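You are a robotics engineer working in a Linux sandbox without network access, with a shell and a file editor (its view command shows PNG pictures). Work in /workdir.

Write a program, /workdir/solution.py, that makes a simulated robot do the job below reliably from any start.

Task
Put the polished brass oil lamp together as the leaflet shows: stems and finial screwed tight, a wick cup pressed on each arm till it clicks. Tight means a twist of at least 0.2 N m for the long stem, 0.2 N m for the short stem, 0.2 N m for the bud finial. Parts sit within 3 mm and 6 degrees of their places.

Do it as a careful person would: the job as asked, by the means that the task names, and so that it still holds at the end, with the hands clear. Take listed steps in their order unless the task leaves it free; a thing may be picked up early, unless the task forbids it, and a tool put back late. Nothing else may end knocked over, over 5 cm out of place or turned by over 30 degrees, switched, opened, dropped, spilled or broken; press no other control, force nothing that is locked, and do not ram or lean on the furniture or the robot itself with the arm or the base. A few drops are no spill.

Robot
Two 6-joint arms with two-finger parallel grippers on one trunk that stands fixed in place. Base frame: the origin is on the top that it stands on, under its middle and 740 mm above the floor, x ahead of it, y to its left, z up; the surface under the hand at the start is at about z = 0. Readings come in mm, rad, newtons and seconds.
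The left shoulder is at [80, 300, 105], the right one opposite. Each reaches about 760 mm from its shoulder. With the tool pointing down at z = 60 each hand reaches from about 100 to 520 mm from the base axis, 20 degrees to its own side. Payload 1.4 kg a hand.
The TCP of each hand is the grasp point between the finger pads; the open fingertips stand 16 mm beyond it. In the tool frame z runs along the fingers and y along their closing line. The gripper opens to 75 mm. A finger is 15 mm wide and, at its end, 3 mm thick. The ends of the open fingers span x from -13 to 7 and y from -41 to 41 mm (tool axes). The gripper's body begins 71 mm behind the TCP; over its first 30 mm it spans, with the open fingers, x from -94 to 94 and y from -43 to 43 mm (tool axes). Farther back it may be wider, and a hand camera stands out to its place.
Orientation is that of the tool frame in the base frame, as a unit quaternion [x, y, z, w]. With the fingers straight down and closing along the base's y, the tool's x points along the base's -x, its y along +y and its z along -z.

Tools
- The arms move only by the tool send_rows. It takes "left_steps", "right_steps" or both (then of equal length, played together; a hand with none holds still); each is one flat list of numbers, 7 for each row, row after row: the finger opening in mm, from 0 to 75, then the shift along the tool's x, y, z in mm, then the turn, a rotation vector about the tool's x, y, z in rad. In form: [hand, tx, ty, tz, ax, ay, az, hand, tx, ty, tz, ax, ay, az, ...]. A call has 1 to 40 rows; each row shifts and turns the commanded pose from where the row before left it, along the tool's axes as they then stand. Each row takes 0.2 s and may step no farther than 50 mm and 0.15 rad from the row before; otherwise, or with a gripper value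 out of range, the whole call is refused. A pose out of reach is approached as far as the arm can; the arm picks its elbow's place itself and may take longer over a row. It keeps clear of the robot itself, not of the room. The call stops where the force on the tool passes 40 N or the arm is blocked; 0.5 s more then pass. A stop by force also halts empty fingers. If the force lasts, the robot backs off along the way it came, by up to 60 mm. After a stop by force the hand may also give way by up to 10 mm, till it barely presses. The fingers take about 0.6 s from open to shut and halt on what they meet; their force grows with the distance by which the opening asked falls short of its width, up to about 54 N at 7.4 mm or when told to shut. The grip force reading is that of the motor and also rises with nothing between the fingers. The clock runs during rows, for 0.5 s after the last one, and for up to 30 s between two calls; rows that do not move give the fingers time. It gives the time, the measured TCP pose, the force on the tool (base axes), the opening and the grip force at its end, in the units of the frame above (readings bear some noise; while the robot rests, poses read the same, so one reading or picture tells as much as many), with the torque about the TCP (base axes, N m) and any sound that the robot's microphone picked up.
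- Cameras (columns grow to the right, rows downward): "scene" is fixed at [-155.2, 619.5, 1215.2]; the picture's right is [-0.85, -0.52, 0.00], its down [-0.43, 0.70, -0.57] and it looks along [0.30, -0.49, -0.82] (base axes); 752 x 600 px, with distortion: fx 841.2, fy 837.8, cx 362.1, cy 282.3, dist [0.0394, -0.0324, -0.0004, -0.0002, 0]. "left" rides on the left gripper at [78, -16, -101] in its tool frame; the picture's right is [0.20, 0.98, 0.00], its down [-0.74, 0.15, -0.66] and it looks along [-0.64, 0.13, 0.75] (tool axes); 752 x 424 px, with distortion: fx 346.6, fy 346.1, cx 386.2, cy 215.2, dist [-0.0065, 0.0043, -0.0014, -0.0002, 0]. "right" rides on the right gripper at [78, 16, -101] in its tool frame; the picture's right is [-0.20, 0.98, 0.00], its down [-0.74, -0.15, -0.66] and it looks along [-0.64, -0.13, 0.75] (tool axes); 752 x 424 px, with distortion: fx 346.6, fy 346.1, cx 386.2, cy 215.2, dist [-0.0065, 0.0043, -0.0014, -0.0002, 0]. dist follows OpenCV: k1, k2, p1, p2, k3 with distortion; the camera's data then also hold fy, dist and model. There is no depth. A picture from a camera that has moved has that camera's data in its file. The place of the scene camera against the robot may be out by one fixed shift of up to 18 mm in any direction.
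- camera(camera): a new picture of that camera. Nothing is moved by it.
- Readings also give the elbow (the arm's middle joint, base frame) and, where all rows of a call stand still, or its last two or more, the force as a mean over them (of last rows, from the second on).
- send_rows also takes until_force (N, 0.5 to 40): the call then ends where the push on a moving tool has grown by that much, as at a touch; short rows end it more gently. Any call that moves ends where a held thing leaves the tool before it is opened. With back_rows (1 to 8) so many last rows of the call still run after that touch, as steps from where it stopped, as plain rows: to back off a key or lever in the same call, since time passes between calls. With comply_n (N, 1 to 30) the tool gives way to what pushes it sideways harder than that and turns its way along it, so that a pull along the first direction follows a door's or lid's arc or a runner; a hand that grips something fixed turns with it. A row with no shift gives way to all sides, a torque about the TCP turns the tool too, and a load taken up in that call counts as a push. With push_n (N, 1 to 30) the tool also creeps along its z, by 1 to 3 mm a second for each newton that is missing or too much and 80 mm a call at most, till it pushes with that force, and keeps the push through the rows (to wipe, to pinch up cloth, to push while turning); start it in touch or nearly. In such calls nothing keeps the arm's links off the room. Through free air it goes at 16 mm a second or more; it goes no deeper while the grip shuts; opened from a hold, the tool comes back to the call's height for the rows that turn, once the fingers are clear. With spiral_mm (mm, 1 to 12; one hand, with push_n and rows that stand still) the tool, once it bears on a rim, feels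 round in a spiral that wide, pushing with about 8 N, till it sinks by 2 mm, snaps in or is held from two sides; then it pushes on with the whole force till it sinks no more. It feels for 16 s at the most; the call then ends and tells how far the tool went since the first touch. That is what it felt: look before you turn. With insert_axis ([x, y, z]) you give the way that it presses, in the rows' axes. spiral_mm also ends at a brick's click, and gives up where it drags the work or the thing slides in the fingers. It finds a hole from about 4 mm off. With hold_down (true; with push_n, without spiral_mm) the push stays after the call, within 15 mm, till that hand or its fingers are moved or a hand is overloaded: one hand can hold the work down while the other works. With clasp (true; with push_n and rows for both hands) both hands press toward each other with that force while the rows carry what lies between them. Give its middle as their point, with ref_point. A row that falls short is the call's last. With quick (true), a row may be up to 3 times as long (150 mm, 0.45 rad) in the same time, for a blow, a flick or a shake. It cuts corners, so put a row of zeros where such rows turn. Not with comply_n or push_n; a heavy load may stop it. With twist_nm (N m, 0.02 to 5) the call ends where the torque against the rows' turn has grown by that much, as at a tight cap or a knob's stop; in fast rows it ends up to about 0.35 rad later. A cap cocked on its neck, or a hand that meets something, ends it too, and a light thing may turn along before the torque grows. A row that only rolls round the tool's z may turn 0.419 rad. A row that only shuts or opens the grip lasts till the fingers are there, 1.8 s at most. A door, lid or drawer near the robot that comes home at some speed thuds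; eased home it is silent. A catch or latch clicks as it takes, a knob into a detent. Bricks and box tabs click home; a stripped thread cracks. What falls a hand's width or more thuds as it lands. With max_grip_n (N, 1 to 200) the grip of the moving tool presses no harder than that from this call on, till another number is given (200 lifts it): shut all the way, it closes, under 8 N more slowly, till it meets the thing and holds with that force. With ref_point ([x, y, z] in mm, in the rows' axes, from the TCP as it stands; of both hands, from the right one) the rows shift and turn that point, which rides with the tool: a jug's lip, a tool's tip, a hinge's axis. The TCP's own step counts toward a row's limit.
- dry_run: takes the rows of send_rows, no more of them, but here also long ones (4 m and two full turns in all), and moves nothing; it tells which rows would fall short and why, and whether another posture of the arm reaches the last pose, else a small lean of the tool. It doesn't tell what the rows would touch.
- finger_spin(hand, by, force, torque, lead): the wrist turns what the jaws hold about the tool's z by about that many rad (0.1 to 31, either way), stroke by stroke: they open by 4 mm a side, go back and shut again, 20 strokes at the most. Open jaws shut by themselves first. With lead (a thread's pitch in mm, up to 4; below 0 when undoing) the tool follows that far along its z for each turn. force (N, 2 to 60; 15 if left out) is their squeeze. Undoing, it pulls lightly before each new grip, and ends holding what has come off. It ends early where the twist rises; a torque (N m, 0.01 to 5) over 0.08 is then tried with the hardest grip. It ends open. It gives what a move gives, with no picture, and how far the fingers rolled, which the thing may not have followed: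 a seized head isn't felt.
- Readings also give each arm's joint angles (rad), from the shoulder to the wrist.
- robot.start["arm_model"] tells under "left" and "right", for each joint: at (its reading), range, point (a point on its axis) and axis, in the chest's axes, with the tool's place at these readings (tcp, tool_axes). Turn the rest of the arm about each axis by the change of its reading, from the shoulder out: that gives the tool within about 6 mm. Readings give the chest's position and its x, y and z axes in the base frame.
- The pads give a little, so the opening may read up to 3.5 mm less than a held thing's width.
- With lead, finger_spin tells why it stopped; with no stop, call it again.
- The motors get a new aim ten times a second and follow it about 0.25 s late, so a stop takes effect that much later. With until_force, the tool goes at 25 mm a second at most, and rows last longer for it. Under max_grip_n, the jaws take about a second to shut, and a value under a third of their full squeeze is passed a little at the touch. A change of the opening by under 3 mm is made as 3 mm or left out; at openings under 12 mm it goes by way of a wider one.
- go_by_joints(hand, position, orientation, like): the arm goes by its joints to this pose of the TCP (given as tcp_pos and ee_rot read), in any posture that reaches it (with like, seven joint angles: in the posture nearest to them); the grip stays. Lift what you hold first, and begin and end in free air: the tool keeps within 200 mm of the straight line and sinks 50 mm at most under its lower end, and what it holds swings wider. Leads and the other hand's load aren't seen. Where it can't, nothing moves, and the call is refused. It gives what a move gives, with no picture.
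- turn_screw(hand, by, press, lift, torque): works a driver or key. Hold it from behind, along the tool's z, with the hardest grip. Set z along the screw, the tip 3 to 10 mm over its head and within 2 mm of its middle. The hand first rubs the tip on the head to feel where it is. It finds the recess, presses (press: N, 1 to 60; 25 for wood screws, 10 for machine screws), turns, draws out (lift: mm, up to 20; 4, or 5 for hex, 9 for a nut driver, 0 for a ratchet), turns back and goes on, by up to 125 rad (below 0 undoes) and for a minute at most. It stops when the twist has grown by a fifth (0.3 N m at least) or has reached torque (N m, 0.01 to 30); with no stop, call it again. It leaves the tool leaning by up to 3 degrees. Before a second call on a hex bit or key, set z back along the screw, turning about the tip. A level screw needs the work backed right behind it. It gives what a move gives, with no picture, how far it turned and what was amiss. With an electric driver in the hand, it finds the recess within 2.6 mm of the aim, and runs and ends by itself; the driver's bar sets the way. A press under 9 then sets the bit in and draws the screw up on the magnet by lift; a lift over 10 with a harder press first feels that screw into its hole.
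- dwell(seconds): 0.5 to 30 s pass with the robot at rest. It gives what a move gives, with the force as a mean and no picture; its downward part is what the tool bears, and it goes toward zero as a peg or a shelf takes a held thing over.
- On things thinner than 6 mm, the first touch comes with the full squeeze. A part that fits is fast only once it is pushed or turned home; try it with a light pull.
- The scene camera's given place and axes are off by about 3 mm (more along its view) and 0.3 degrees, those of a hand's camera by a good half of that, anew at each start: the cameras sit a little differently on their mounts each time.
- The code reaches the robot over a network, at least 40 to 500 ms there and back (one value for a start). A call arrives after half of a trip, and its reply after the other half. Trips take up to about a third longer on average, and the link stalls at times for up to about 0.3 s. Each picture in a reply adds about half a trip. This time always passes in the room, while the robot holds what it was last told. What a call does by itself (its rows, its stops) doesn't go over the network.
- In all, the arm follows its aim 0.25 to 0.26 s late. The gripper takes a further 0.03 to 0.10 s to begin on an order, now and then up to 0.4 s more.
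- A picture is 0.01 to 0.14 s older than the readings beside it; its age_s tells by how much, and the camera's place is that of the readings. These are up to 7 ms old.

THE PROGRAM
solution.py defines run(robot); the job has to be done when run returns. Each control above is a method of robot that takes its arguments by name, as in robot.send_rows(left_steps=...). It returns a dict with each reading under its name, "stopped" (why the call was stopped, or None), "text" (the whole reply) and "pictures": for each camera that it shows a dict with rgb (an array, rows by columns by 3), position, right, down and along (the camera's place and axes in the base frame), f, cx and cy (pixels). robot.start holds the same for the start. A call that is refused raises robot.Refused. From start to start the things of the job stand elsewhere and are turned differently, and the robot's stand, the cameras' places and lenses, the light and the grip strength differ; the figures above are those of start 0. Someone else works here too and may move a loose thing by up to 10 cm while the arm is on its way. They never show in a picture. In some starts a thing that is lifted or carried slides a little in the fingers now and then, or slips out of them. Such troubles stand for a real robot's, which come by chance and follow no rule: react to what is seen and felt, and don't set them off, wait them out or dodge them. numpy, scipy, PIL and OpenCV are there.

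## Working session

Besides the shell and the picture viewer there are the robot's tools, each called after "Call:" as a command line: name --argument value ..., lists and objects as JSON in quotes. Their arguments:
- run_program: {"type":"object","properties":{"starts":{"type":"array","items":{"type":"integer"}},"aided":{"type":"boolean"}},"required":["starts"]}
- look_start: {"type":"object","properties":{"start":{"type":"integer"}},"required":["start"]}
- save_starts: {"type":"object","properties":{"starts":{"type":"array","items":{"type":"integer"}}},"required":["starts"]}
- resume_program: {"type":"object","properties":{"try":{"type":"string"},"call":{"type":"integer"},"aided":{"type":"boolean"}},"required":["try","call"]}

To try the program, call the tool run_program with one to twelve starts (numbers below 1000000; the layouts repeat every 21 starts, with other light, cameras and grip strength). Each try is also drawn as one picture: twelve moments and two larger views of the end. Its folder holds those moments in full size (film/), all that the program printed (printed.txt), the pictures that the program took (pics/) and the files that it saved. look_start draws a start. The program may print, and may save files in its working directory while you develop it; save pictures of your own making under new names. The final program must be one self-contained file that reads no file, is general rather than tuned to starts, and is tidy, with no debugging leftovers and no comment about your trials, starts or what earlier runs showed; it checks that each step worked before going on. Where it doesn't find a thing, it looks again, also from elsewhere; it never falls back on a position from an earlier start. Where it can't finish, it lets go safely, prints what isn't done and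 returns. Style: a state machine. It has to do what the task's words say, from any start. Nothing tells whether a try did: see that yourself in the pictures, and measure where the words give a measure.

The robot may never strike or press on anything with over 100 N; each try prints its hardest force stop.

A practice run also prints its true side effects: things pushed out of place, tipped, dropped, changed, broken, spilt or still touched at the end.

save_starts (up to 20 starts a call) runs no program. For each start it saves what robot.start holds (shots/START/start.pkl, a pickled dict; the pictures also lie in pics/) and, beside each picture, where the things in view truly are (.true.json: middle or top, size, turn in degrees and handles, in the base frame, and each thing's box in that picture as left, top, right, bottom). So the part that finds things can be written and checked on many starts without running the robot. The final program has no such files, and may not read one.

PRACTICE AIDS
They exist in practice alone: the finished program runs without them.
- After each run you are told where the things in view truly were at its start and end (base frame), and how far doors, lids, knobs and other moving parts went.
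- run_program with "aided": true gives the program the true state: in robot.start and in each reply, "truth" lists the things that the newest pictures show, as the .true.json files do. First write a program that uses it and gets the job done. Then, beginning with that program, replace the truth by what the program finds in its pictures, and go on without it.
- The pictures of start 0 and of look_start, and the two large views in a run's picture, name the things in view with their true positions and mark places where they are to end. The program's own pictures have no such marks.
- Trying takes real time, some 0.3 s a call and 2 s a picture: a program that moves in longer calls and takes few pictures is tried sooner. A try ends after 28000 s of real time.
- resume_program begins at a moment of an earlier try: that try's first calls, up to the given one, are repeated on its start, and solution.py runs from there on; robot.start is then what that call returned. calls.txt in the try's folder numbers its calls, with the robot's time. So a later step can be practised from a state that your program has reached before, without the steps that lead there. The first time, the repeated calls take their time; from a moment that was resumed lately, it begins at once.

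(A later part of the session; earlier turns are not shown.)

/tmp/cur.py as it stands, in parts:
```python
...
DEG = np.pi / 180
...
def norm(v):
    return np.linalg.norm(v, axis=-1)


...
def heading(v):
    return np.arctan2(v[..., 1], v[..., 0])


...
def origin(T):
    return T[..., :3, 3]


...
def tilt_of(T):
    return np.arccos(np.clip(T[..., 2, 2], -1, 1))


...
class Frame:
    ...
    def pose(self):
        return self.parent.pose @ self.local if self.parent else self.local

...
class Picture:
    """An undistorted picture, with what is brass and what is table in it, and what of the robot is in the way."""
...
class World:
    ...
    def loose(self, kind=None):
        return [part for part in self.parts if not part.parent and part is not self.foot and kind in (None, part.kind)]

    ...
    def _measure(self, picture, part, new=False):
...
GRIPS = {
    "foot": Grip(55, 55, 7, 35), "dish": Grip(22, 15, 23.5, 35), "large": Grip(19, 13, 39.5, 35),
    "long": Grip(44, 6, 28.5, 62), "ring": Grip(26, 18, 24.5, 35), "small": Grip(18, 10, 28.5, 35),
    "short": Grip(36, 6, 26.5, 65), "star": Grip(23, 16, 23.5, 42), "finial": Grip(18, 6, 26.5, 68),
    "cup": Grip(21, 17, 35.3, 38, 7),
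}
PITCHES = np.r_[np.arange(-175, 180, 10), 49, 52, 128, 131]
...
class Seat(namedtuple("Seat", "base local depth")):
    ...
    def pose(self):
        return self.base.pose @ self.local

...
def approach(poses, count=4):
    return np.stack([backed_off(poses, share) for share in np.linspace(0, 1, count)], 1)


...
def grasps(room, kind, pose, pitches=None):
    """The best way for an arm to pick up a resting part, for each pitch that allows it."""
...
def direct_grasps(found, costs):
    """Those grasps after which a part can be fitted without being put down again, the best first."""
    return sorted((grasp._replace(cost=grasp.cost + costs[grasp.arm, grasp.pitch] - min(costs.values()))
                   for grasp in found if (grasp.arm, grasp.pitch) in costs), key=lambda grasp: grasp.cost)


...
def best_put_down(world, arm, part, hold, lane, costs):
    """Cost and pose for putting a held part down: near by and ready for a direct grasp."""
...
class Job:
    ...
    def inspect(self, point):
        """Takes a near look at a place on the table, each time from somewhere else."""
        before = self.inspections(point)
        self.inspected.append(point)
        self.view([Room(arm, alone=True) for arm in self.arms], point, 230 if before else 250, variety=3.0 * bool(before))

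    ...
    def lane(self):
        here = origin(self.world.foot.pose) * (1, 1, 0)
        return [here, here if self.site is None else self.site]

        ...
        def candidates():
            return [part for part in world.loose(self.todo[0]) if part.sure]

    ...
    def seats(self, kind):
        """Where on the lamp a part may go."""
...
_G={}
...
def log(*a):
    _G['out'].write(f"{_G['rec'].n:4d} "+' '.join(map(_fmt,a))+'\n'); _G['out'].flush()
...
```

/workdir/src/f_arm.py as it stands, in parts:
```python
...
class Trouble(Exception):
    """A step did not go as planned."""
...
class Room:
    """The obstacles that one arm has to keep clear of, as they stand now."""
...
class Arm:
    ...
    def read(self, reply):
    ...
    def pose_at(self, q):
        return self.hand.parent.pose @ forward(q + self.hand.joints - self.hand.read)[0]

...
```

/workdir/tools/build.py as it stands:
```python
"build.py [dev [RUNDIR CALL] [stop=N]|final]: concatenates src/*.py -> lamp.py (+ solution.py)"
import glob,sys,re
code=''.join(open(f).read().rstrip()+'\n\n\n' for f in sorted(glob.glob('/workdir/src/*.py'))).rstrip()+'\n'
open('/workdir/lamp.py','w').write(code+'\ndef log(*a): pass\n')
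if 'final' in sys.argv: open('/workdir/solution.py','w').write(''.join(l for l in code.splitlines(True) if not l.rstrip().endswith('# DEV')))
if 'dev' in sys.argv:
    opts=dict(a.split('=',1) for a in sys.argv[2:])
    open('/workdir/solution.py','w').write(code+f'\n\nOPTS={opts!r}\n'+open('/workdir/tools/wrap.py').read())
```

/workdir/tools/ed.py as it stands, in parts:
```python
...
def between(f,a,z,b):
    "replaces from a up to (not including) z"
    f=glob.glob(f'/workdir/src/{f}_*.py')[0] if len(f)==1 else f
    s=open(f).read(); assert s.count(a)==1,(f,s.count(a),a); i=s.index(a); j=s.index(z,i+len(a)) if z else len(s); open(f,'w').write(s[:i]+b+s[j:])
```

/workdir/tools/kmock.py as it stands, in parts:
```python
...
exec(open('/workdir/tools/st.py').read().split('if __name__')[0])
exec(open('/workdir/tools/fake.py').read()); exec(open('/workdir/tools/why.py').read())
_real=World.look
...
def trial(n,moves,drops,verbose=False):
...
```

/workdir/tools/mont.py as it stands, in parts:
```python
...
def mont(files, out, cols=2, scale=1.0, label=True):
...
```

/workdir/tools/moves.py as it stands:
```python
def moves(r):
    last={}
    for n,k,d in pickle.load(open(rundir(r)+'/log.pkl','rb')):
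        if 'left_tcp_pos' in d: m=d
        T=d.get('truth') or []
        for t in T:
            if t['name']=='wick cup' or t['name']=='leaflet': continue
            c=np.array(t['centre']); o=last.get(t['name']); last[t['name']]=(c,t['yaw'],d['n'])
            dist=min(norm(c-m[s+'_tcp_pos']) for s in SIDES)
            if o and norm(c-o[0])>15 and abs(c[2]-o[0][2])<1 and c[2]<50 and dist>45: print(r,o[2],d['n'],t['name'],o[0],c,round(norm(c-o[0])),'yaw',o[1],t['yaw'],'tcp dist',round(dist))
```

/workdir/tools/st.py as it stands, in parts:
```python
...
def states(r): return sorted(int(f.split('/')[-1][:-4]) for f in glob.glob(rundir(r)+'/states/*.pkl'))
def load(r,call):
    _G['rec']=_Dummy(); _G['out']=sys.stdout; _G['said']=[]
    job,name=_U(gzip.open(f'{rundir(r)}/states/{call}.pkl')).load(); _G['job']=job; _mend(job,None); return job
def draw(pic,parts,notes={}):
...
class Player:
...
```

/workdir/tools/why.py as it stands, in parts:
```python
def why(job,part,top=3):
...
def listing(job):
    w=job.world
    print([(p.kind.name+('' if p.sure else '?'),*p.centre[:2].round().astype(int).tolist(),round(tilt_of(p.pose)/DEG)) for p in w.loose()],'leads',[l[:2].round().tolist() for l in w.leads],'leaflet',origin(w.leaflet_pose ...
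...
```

```bash
cd /workdir && tools/e <<'E'
between('f','MOST_BIAS =','class Arm:','')
sub('f','''OVERHANG = 140.0                        # farther beyond the table's edge there may be a wall
''','''OVERHANG = 140.0                        # farther beyond the table's edge there may be a wall
MOST_BIAS = 15.0                        # how far the command may lead the hand to make up for friction and sag
''')
sub('f','''            self.bias = np.clip(self.bias + (0.9 if attempt == 0 else 0.7) * (self.goal - self.hand.read), -MOST_BIAS, MOST_BIAS)
''','''            bias = np.clip(self.bias + (0.9 if attempt == 0 else 0.7) * (self.goal - self.hand.read), -0.1, 0.1)
            self.bias = bias / max(1, norm(origin(self.pose_at(self.goal + bias)) - origin(self.aim)) / MOST_BIAS)
''')
E
cat > tools/km1.py <<'E'
"exec: gives trial() without running"
import sys
sys.argv=['x']
exec(open('/workdir/tools/kmock.py').read().split("if __name__=='__main__':\n    _print")[0])
def quiet_trial(*a):
    global print
    def print(*a): log('PRINT',*a); _G['said'].append(' '.join(map(str,a)))
    job=trial(*a); print=_bi.print; return job
E
python - <<'E' 2>&1 | cut -c1-400
exec(open('/workdir/tools/km1.py').read())
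job=quiet_trial(62,3,3); listing(job); why(job,job.part); print(heading(job.part.pose[:3,2])/DEG)
E
tools/py <<'E' | cut -c1-200
exec(open('/workdir/tools/moves.py').read())
for s in (2,3,4,5,6,7,8,10,12,13,14,20): print(s); moves(f'31.{s}')
E
```

```text
[('cup', 86, -136, 0), ('cup', 90, 117, 0), ('cup', 343, 296, 0), ('cup', 120, 49, 0), ('cup', 163, -276, 0), ('finial', 7, -114, 94)] leads [] leaflet [587.3 -28.9   0. ] -46 site None
left poses 452 reachable 112 best slack 0.54
   gap -2.3 slack 0.17 pitch 75 awk 9.1 z [-6.  0. -8.]
   gap -8.0 slack 0.08 pitch 75 awk 7.8 z [-5.  1. -9.]
   gap -8.3 slack 0.22 pitch 75 awk 3.1 z [-6.  0. -8.]
right poses 452 reachable 81 best slack 0.54
   gap 0.6 slack 0.43 pitch -55 awk 3.1 z [-7.  3. -7.]
   gap 0.0 slack 0.49 pitch -65 awk 9.1 z [-7.  2. -7.]
   gap -1.7 slack 0.36 pitch -55 awk 1.8 z [-6.  4. -7.]
-59.62389891927797
2
3
4
31.4 35 36 lamp foot [502. 339.  46.] [538. 394.  46.] 66 yaw 136.0 136.0 tcp dist 163
5
6
7
8
10
31.10 574 575 small star dish [459. 347.  11.] [444. 348.  11.] 15 yaw 107.0 106.0 tcp dist 72
12
13
14
20
```

```bash
cd /workdir && tools/e <<'E'
sub('h','''        self.part = min(candidates(), key=lambda part: norm(part.centre - world.foot.centre) + 500 * tilt_of(part.pose))
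''','''        parts = sorted(candidates(), key=lambda part: norm(part.centre - world.foot.centre) + 500 * tilt_of(part.pose))
        self.part = parts[self.failures[self.stage] // 3 % len(parts)]
''')
between('h','    def fitting_costs(self, kind):','        log("grasp"','''    def due(self, kind):
        return self.site is None and kind in self.todo[:1]

    def fitting_costs(self, kind):
        usual = {(arm, pitch): 0.0 for arm in self.arms for pitch in PITCHES if abs(pitch - GRIPS[kind.name].pitch) < 8}
        return self.due(kind) and fitting_costs(self.arms, kind, self.seats(kind)) or usual

    def plan_grasp(self, part):
        """The best grasp, if there is one, and whether the part is to be fitted with it."""
        world, kind = self.world, part.kind
        found = [grasp for arm in self.arms for grasp in grasps(Room(arm, [part], alone=True), kind, part.pose)]
        costs = self.fitting_costs(kind)
        direct = direct_grasps(found, costs) if self.due(kind) else []
        if direct and direct[0].cost < 6:
            return direct[0], True
        best, plan = (direct[0].cost, (direct[0], True)) if direct else (np.inf, (None, False))
        for tried, grasp in enumerate(sorted(found, key=lambda grasp: grasp.cost)):
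            if best < grasp.cost + 0.4 * tried:
                break
            cost = grasp.cost + best_put_down(world, grasp.arm, part, grasp.hold, self.lane(), costs)[0]
            if cost < best:
                best, plan = cost, (grasp, False)
        log("indirect", best, [d.cost for d in direct[:1]])  # DEV
        return plan

    def make_way(self):
        """Takes a fresh look at a part that cannot be gripped. If that doesn't help, a neighbour is taken away."""
        world, part = self.world, self.part
        print(f"the {part.kind.title} cannot be gripped where it lies")
        self.failures[self.stage] += 1
        self.inspect(part.centre)
        if part in world.parts and not self.plan_grasp(part)[0]:
            for other in sorted(world.loose(), key=lambda other: norm(other.centre - part.centre) + 60 * self.cleared.count(other)):
                if norm(other.centre - part.centre) < 220 and self.plan_grasp(other)[0]:
                    self.part = other
                    self.cleared.append(other)
                    return self.pick
        return self.choose

    def pick(self):
        world, part, kind = self.world, self.part, self.part.kind
        grasp, direct = self.plan_grasp(part)
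        if not grasp:
            return self.make_way
''')
E
python tools/kmock.py 62 63 3 3; grep -v " OK " /tmp/km2.txt; wc -l /tmp/km2.txt; for s in 6 14; do grep -B8 -A12 "not where" runs/031_start$s/trace.txt | grep -v slide_foot | cut -c1-120 | tail -21; done
```

```text
62 FAIL 6 ('finial', array([   7., -114.,   13.]), 94) puts 4 cpu 46 {'the bud finial cannot be gripped where it lies': 5}
62 FAIL 6 ('finial', array([   7., -114.,   13.]), 94) puts 2 cpu 23 {'pick: the bud finial cannot be gripped where it lies': 6}
52 /tmp/km2.txt
 905 STATE check cup t=1722.0 cpu=70
 906    look r n=9 leads=2 | cup 0.71/0.8 err [11.8  0.3 -1.3] tilt 0/0 | foot 1.00/0.2 err [11.  -0.2 -0.4] tilt 0/0
 907    look l n=11 leads=2 | cup 0.88/0.4 err [11.5  0.1 -1.1] tilt 0/0 | foot 0.00/0.0 err [11.1 -0.1 -0.4] tilt 0/0
 907 check cup [-0.3 -0.1 -0.1] 0.00 True foot:-41 ring:-96 star:-171 long:127 short:103 finial:146
 907 STATE choose  t= cpu=71
 907 STATE pick cup t= cpu=71
 907 grasp cup [ 439.6 -185.5   10.7] right 45 1.27 True lean 0.00
 912    look r n=2 -cup leads=2 | foot 0.00/0.0 err [11.1 -0.1 -0.4] tilt 0/0
 912 PRINT pick: the wick cup is not where it was seen
 912 STATE recover cup t= cpu=72
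 913 STATE choose cup t=1738.0 cpu=72
 913 STATE pick cup t=1738.0 cpu=72
 913 grasp cup [514.4 -51.7  10.6] left 45 0.99 True lean -0.00
 916    look l n=2 leads=2 | cup 0.89/1.0 err [11.4 -1.7 -0.4] tilt 0/0 | foot 0.00/0.0 err [11.1 -0.1 -0.4] tilt 0/0
 918    look l n=2 leads=2 | cup 0.89/1.0 err [11.4 -1.7 -0.4] tilt 0/0 | foot 0.00/0.0 err [11.1 -0.1 -0.4] tilt 0/0
 921    look l n=2 leads=2 | cup 0.80/1.0 err [11.4 -1.7 -0.4] tilt 0/0 | foot 0.00/0.0 err [11.1 -0.1 -0.4] tilt 0/0
 925    look l n=2 leads=2 | cup 0.81/0.8 err [11.9 -0.5 -0.1] tilt 1/0 | foot 0.00/0.0 err [11.1 -0.1 -0.4] tilt 0/0
 925 STATE fit cup t= cpu=72
 925 fit cost 1.89
 931    look r n=10 leads=3 | cup 0.84/0.6 err [11.2  1.4  0.1] tilt 1/1 | foot 0.88/0.4 err [11.1 -0.1 -0.4] tilt 0/0
 932    look r n=10 leads=3 | cup 0.78/0.6 err [11.2  1.4  0.2] tilt 1/1 | foot 0.94/0.4 err [11.1 -0.1 -0.4] tilt 0/0
  89    look l n=8 | foot 0.77/1.0 err [-4.8  2.2 -0.5] tilt 0/0
  89 STATE make_room  t= cpu=22
  90    look s n=11 | foot 1.00/1.0 err [-4.8  2.1 -0.6] tilt 0/0
  90 STATE choose  t= cpu=23
  90 STATE pick dish t= cpu=23
  90 grasp dish [197.5 416.9  10.4] left 35 1.10 True lean -0.00
  93    look l n=1 | dish 0.14/0.6 err [-5.5  1.9  0.4] tilt 0/0 | foot 0.00/0.0 err [-4.8  2.1 -0.6] tilt 0/0
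  95    look l n=1 -dish | foot 0.00/0.0 err [-4.8  2.1 -0.6] tilt 0/0
  95 PRINT pick: the drip dish is not where it was seen
  95 STATE recover dish t= cpu=23
  96 STATE choose dish t=236.4 cpu=23
  99    look s n=13 +dish | foot 1.00/1.0 err [-4.8  2.1 -0.6] tilt 0/0
  99 STATE pick dish t= cpu=24
  99 grasp dish [197.4 416.6  10.2] left 35 1.10 True lean 0.00
 102    look l n=5 | dish 1.00/0.7 err [-4.9  1.4  0.3] tilt 0/0 | foot 0.79/0.5 err [-4.8  2.  -0.6] tilt 0/0
 105    look l n=7 | dish 1.00/0.7 err [-5.   1.3  0.4] tilt 0/0 | foot 0.75/0.3 err [-4.8  1.9 -0.6] tilt 0/0
 110    look l n=7 | dish 0.99/0.9 err [-5.   1.4  0.4] tilt 0/0 | foot 0.74/0.1 err [-4.8  1.9 -0.7] tilt 0/0
 114    look l n=7 | dish 0.99/0.8 err [-5.   2.3  0.3] tilt 0/0 | foot 0.73/0.3 err [-4.8  1.8 -0.7] tilt 0/0
 114 STATE fit dish t= cpu=25
 114 fit cost 2.59
 118    look r n=7 | dish 0.78/0.4 err [-2.7  1.9  1.4] tilt 1/1 | foot 0.81/1.0 err [-4.9  1.8 -0.8] tilt 0/0
```

```bash
cd /workdir && tools/py <<'E'
import shutil
_G['x']=1
def show(r,n):
    s=max(k for k in states(r) if k<n); job=load(r,s); P=Player(r,s,n+5); W=job.world
    L=[e for e in P.L if e[2]['n']<=n]
    for nm,k,d in L:
        if 'left_tcp_pos' in d:
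            for a in job.arms: a.read(d)
    nm,k,d=L[-1]; c=k['camera']
    data=dict(d['pictures'][c],rgb=cv2.imread(P.files[n])[:,:,::-1].copy())
    pic=Picture(data,W.scene_camera if c=='scene' else W.hands[c].camera,list(W.hands.values()))
    print(n,data.get('age_s'))
    return draw(pic,W.parts)
mont([show('31.14',93),show('31.14',95),show('31.14',102),show('31.6',912)],'/workdir/my/m1.png',2)
E
sed -n 140,231p src/c_robot.py
```

```text
93 0.052
95 0.041
102 0.049
912 0.045
    """A pose in a parent frame. Its errors are a shift and a turn along the parent's axes."""

    def __init__(self, belief, parent, local, sigma):
        self.belief = belief
        belief.add(self, len(sigma))
        self.put(parent, local, sigma)

    def put(self, parent, local, sigma):
        self.parent, self.local = parent, local
        self.belief.blur(self.index, sigma, 0.0)

    def loosen(self, sigma):
        self.belief.blur(self.index, sigma)

    def correct(self, error):
        self.local = shift(error[:3]) @ about(origin(self.local), turn(error[3:])) @ self.local

    @property
    def pose(self):
        return self.parent.pose @ self.local if self.parent else self.local

    def own_jacobian(self, point):
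        jacobian = np.eye(6)
        jacobian[:3, 3:] = np.cross(np.eye(3), point - origin(self.local)).T
        return jacobian

    def jacobian(self, point):
        """How all errors shift a point that rides on this frame and turn the frame, in world axes."""
        if self.parent:
            jacobian, above = self.parent.jacobian(point), self.parent.pose
        else:
            jacobian, above = np.zeros((6, len(self.belief.cov))), np.eye(4)
        jacobian[:, self.index] = np.kron(np.eye(2), above[:3, :3]) @ self.own_jacobian(apply(inverse(above), point))
        return jacobian


class Hand(Frame):
    """The true tool frame. Each joint is off its reading by an offset, a give under load, play, and a remainder
    that changes as the arm moves."""

    SIGMA = np.array([[12, 12, 12, 45, 45, 40],
                      [0, 1, 1, 2, 2, 2],
                      [0, 0, 0, 3, 3, 2],
                      [1.5, 1, 1, 2, 2, 2]]) / 1000

    def __init__(self, belief, side):
        self.side = side
        self.errors = np.zeros((4, 6))
        self.read, self.terms, self.opening, self.mass = np.zeros(6), np.ones((4, 6)), 75.0, 0.0
        base = Frame(belief, None, shift([60, 300 * SIDES[side], 0]), [10, 10, 6, 0.008, 0.02, 0.002])
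        super().__init__(belief, base, np.eye(4), self.SIGMA.ravel())
        self.camera = Frame(belief, self, CAMERA_MOUNTS[side], [1.5] * 3 + [0.005] * 3)

    def terms_at(self, q):
        torque = own_weight(q) + joint_torques(q, origin(forward(q)[0]), -9.81 * self.mass * Z)
        return np.array([np.ones(6), torque, np.tanh(torque / 0.05), np.ones(6)])

    def follow(self, read, opening):
        """Takes in new readings."""
        keep = np.exp(-norm(read - self.read) / 0.5)
        self.belief.blur(self.index[-6:], self.SIGMA[-1] * np.sqrt(1 - keep ** 2), keep)
        self.errors[-1] *= keep
        self.read, self.opening, self.terms = read, opening, self.terms_at(read)
        self.local = forward(self.joints)[0]

    @property
    def joints(self):
        return self.read + (self.errors * self.terms).sum(0)

    def correct(self, error):
        self.errors += error.reshape(-1, 6)
        self.local = forward(self.joints)[0]

    def own_jacobian(self, point):
        pivots, axes = joint_axes(self.joints)
        per_joint = np.c_[np.cross(axes, point - pivots), axes].T
        return np.hstack([per_joint * term for term in self.terms])


class Part(Frame):
    """A brass part: on the table (no parent), in a hand or on the lamp. It is sure once it was seen from near."""

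    def __init__(self, belief, kind, local, sigma):
        super().__init__(belief, None, local, sigma)
        self.kind, self.sure, self.detail = kind, False, 0.0
        self.fast = False               # screwed tight or clicked home

    @property
    def centre(self):
        return apply(self.pose, self.kind.height / 2 * Z)
```

View /workdir/my/m1.png

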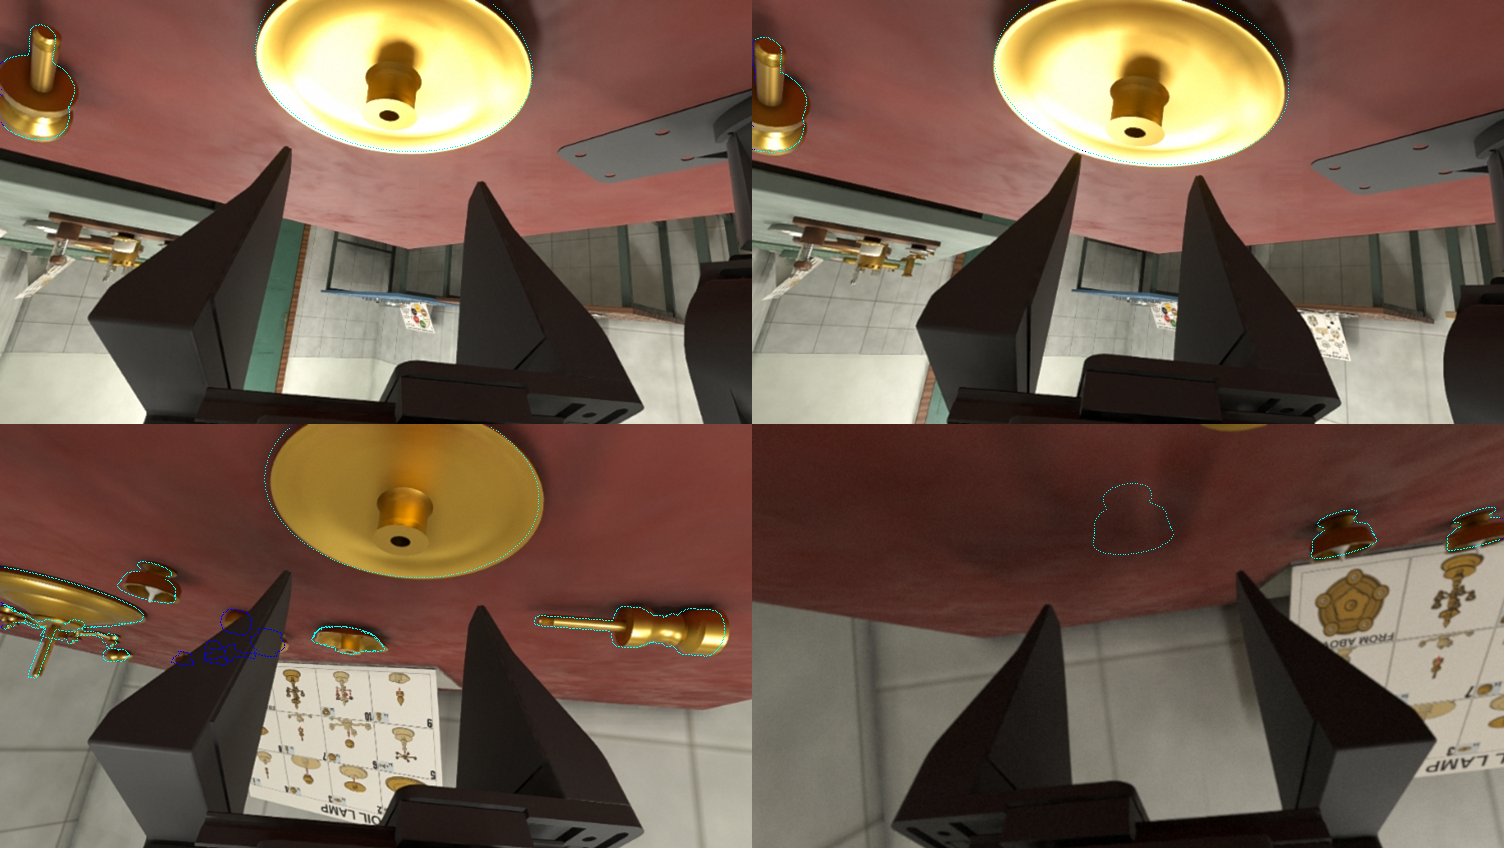

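```bash
cd /workdir && tools/py <<'E'
fs=sorted(glob.glob('/workdir/runs/03[01]_*/pics/*.png'))[::3]; out=[]
for f in fs:
    im=cv2.imread(f); s=(im[...,1]>235)&(im[...,2]>245)
    out.append((cv2.erode(s.astype(np.uint8),np.ones((7,7),np.uint8)).sum(),f))
out.sort(reverse=True); print(len(fs),[sum(a>t for a,_ in out) for t in (100,1000,5000,20000)])
seen=Counter(); ims=[]
for a,f in out:
    k=f.split('/')[3].split('start')[1]; seen[k]+=1
    if seen[k] in(1,6) and len(ims)<16:
        im=cv2.imread(f); s=(im[...,1]>235)&(im[...,2]>245); cv2.drawContours(im,cv2.findContours(s.astype(np.uint8),1,1)[0],-1,(255,0,0),1)
        im=cv2.resize(im,(376,212),interpolation=cv2.INTER_AREA); cv2.putText(im,f[14:-4].replace('/pics',''),(3,12),0,.4,(0,255,0)); ims.append(im)
mont(ims,'/workdir/my/m1.png',4)
E
```

```text
2059 [np.int64(574), np.int64(306), np.int64(128), np.int64(10)]
```

View /workdir/my/m1.png

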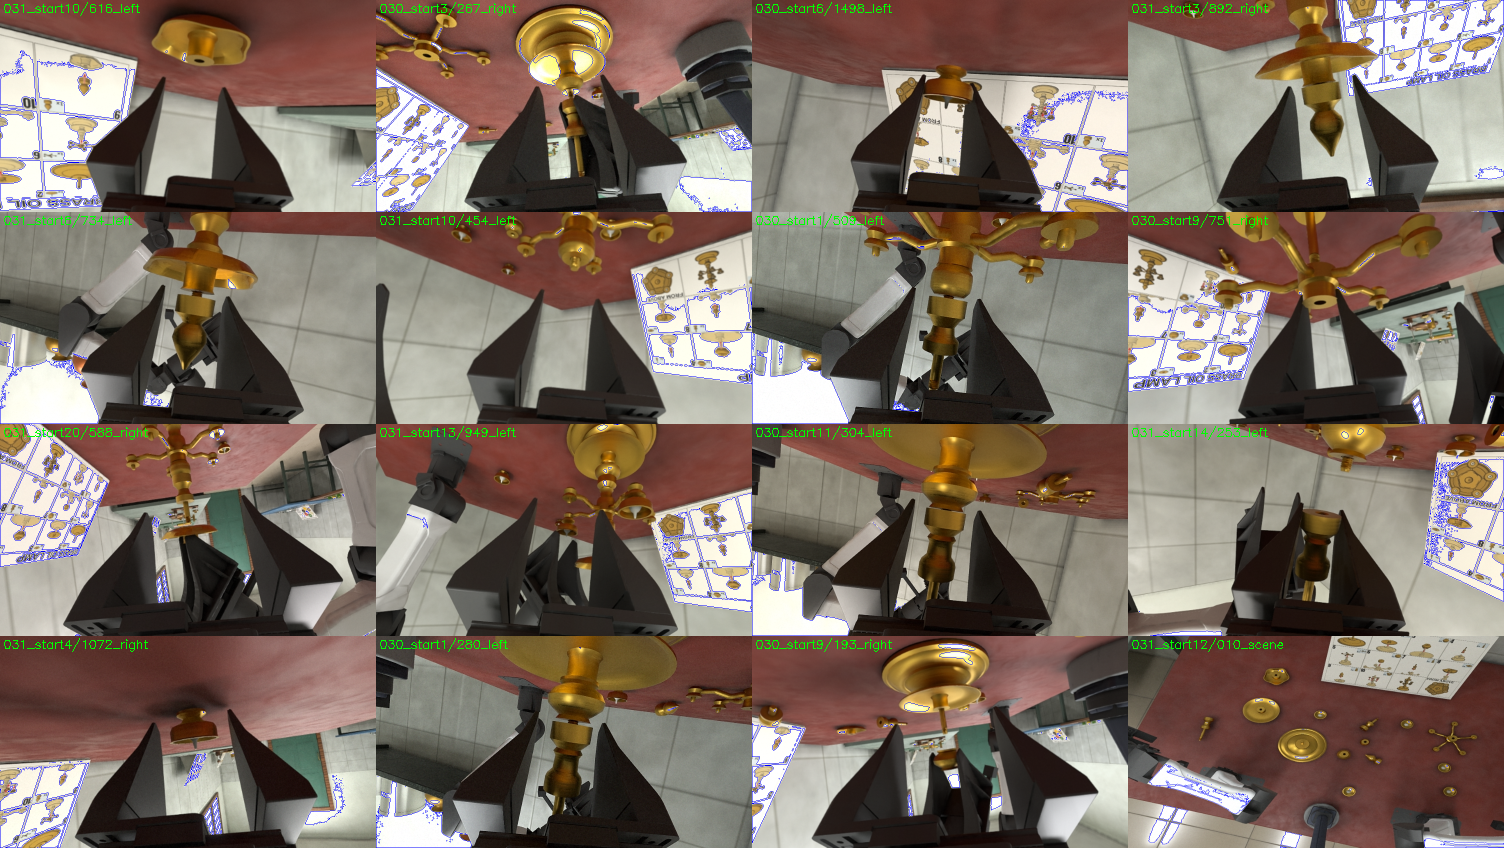

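```bash
cd /workdir && tools/e <<'E'
sub('d','''        gleam = (green > 190)''','''        self.brass[(green > 235) & (green > blue + 38)] = 1
        gleam = (green > 190)''')
E
cat >> tools/why.py <<'E'
def picture(r,n):
    "job (from the state before, with the readings followed) and the Picture of call n"
    s=max(k for k in states(r) if k<n); job=load(r,s); P=Player(r,s,n+5); W=job.world
    L=[e for e in P.L if e[2]['n']<=n]
    for nm,k,d in L:
        if 'left_tcp_pos' in d:
            for a in job.arms: a.read(d)
    nm,k,d=L[-1]; c=k['camera']
    data=dict(d['pictures'][c],rgb=cv2.imread(P.files[n])[:,:,::-1].copy())
    return job,Picture(data,W.scene_camera if c=='scene' else W.hands[c].camera,list(W.hands.values()))
E
tools/py <<'E'
exec(open('/workdir/tools/why.py').read()); _G['fits']={}
ims=[]
for r,n in (('31.14',93),('31.14',95)):
    job,pic=picture(r,n); f=job.world._measure(pic,job.part); print(f.score,f.shown); ims.append(cv2.resize((pic.brass*255).astype(np.uint8)[...,None].repeat(3,2),(376,212)))
for f in ('031_start10/pics/616_left','030_start3/pics/267_right'):
    pic=Picture(dict(rgb=cv2.imread(f'/workdir/runs/{f}.png')[:,:,::-1].copy(),f=346,cx=376,cy=212),None,[]); ims.append(cv2.resize((pic.brass*255).astype(np.uint8)[...,None].repeat(3,2),(376,212)))
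mont(ims,'/workdir/my/m1.png',4)
for r,n in (('31.8',86),('31.7',82),('31.5',118),('31.2',157)):
    job,pic=picture(r,n); f=job.world._measure(pic,job.world.foot); print(f[:3],f.good)
E
```

```text
0.5347593582887701 0.68
0.634020618556701 0.7265917602996255
(np.float64(0.8448275862068966), np.float64(0.09539473684210527), np.int64(116)) True
(np.float64(0.9150943396226415), np.float64(0.08379446640316206), np.int64(106)) True
(np.float64(0.8809523809523809), np.float64(0.10606060606060606), np.int64(126)) True
(np.float64(0.9224806201550387), np.float64(0.11824014665444546), np.int64(129)) True
```

View /workdir/my/m1.png

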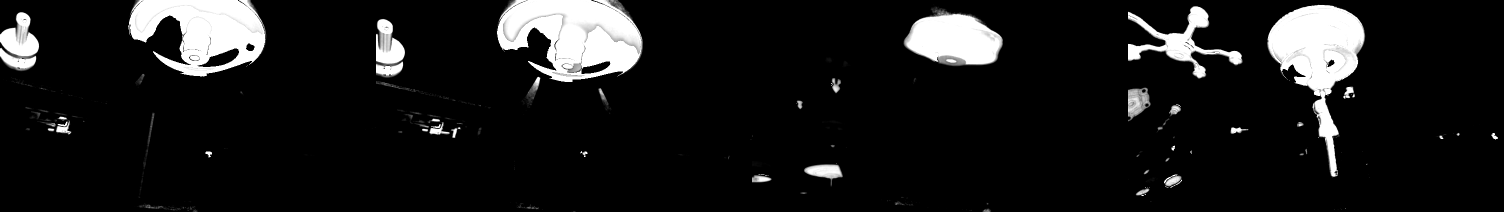

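```bash
cd /workdir && tools/e <<'E'
sub('g','def grasps(room, kind, pose, pitches=None):','def grasps(room, kind, pose, pitches=None, least=1.0):')
sub('g','approach(poses), opening, 1, low=True)','approach(poses), opening, least, low=True)')
sub('h','''        found = [grasp for arm in self.arms for grasp in grasps(Room(arm, [part], alone=True), kind, part.pose)]
        costs =''','''        for least in (1.0, -2.5):
            found = [grasp for arm in self.arms for grasp in grasps(Room(arm, [part], alone=True), kind, part.pose, None, least)]
            if found or not self.failures[self.stage]:
                break
        costs =''')
sub('h','''                part.sure, part.detail = False, 0.0
            raise Trouble(f"the {kind.title} is not where it was seen")''','''                part.sure, part.detail = False, 0.0
            world.bad_poses.append(arm.aim)
            raise Trouble(f"the {kind.title} is not where it was seen")''')
sub('h','if twist > 5 * DEG and','if twist > 8 * DEG and')
sub('h','if abs(twist) > 6 * DEG:','if abs(twist) > 8 * DEG:')
E
python tools/kmock.py 62 63 3 3; grep -v " OK " /tmp/km2.txt; wc -l /tmp/km2.txt; grep -c "cannot be gripped" /tmp/km2.txt;  grep -v "^[0-9]* OK puts [0-9]* cpu [0-9]* $" /tmp/km2.txt; python tools/build.py dev calls=1900 && rm -rf /tmp/src032 && cp -r src /tmp/src032
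```

```text
62 OK puts 4 cpu 44 
62 FAIL 6 ('finial', array([   7., -114.,   13.]), 94) puts 2 cpu 23 {'pick: the bud finial cannot be gripped where it lies': 6}
88 FAIL 10 ('ring', array([ 0.,  0., 12.]), 0) puts 5 cpu 26 {'pick: the five-armed ring cannot be gripped where it lies': 5}
99 FAIL 1 ('cup', array([396., -77.,  15.]), 58) puts 2 cpu 47 {'pick: the wick cup cannot be gripped where it lies': 5}
66 /tmp/km2.txt
3
62 FAIL 6 ('finial', array([   7., -114.,   13.]), 94) puts 2 cpu 23 {'pick: the bud finial cannot be gripped where it lies': 6}
88 FAIL 10 ('ring', array([ 0.,  0., 12.]), 0) puts 5 cpu 26 {'pick: the five-armed ring cannot be gripped where it lies': 5}
99 FAIL 1 ('cup', array([396., -77.,  15.]), 58) puts 2 cpu 47 {'pick: the wick cup cannot be gripped where it lies': 5}
```

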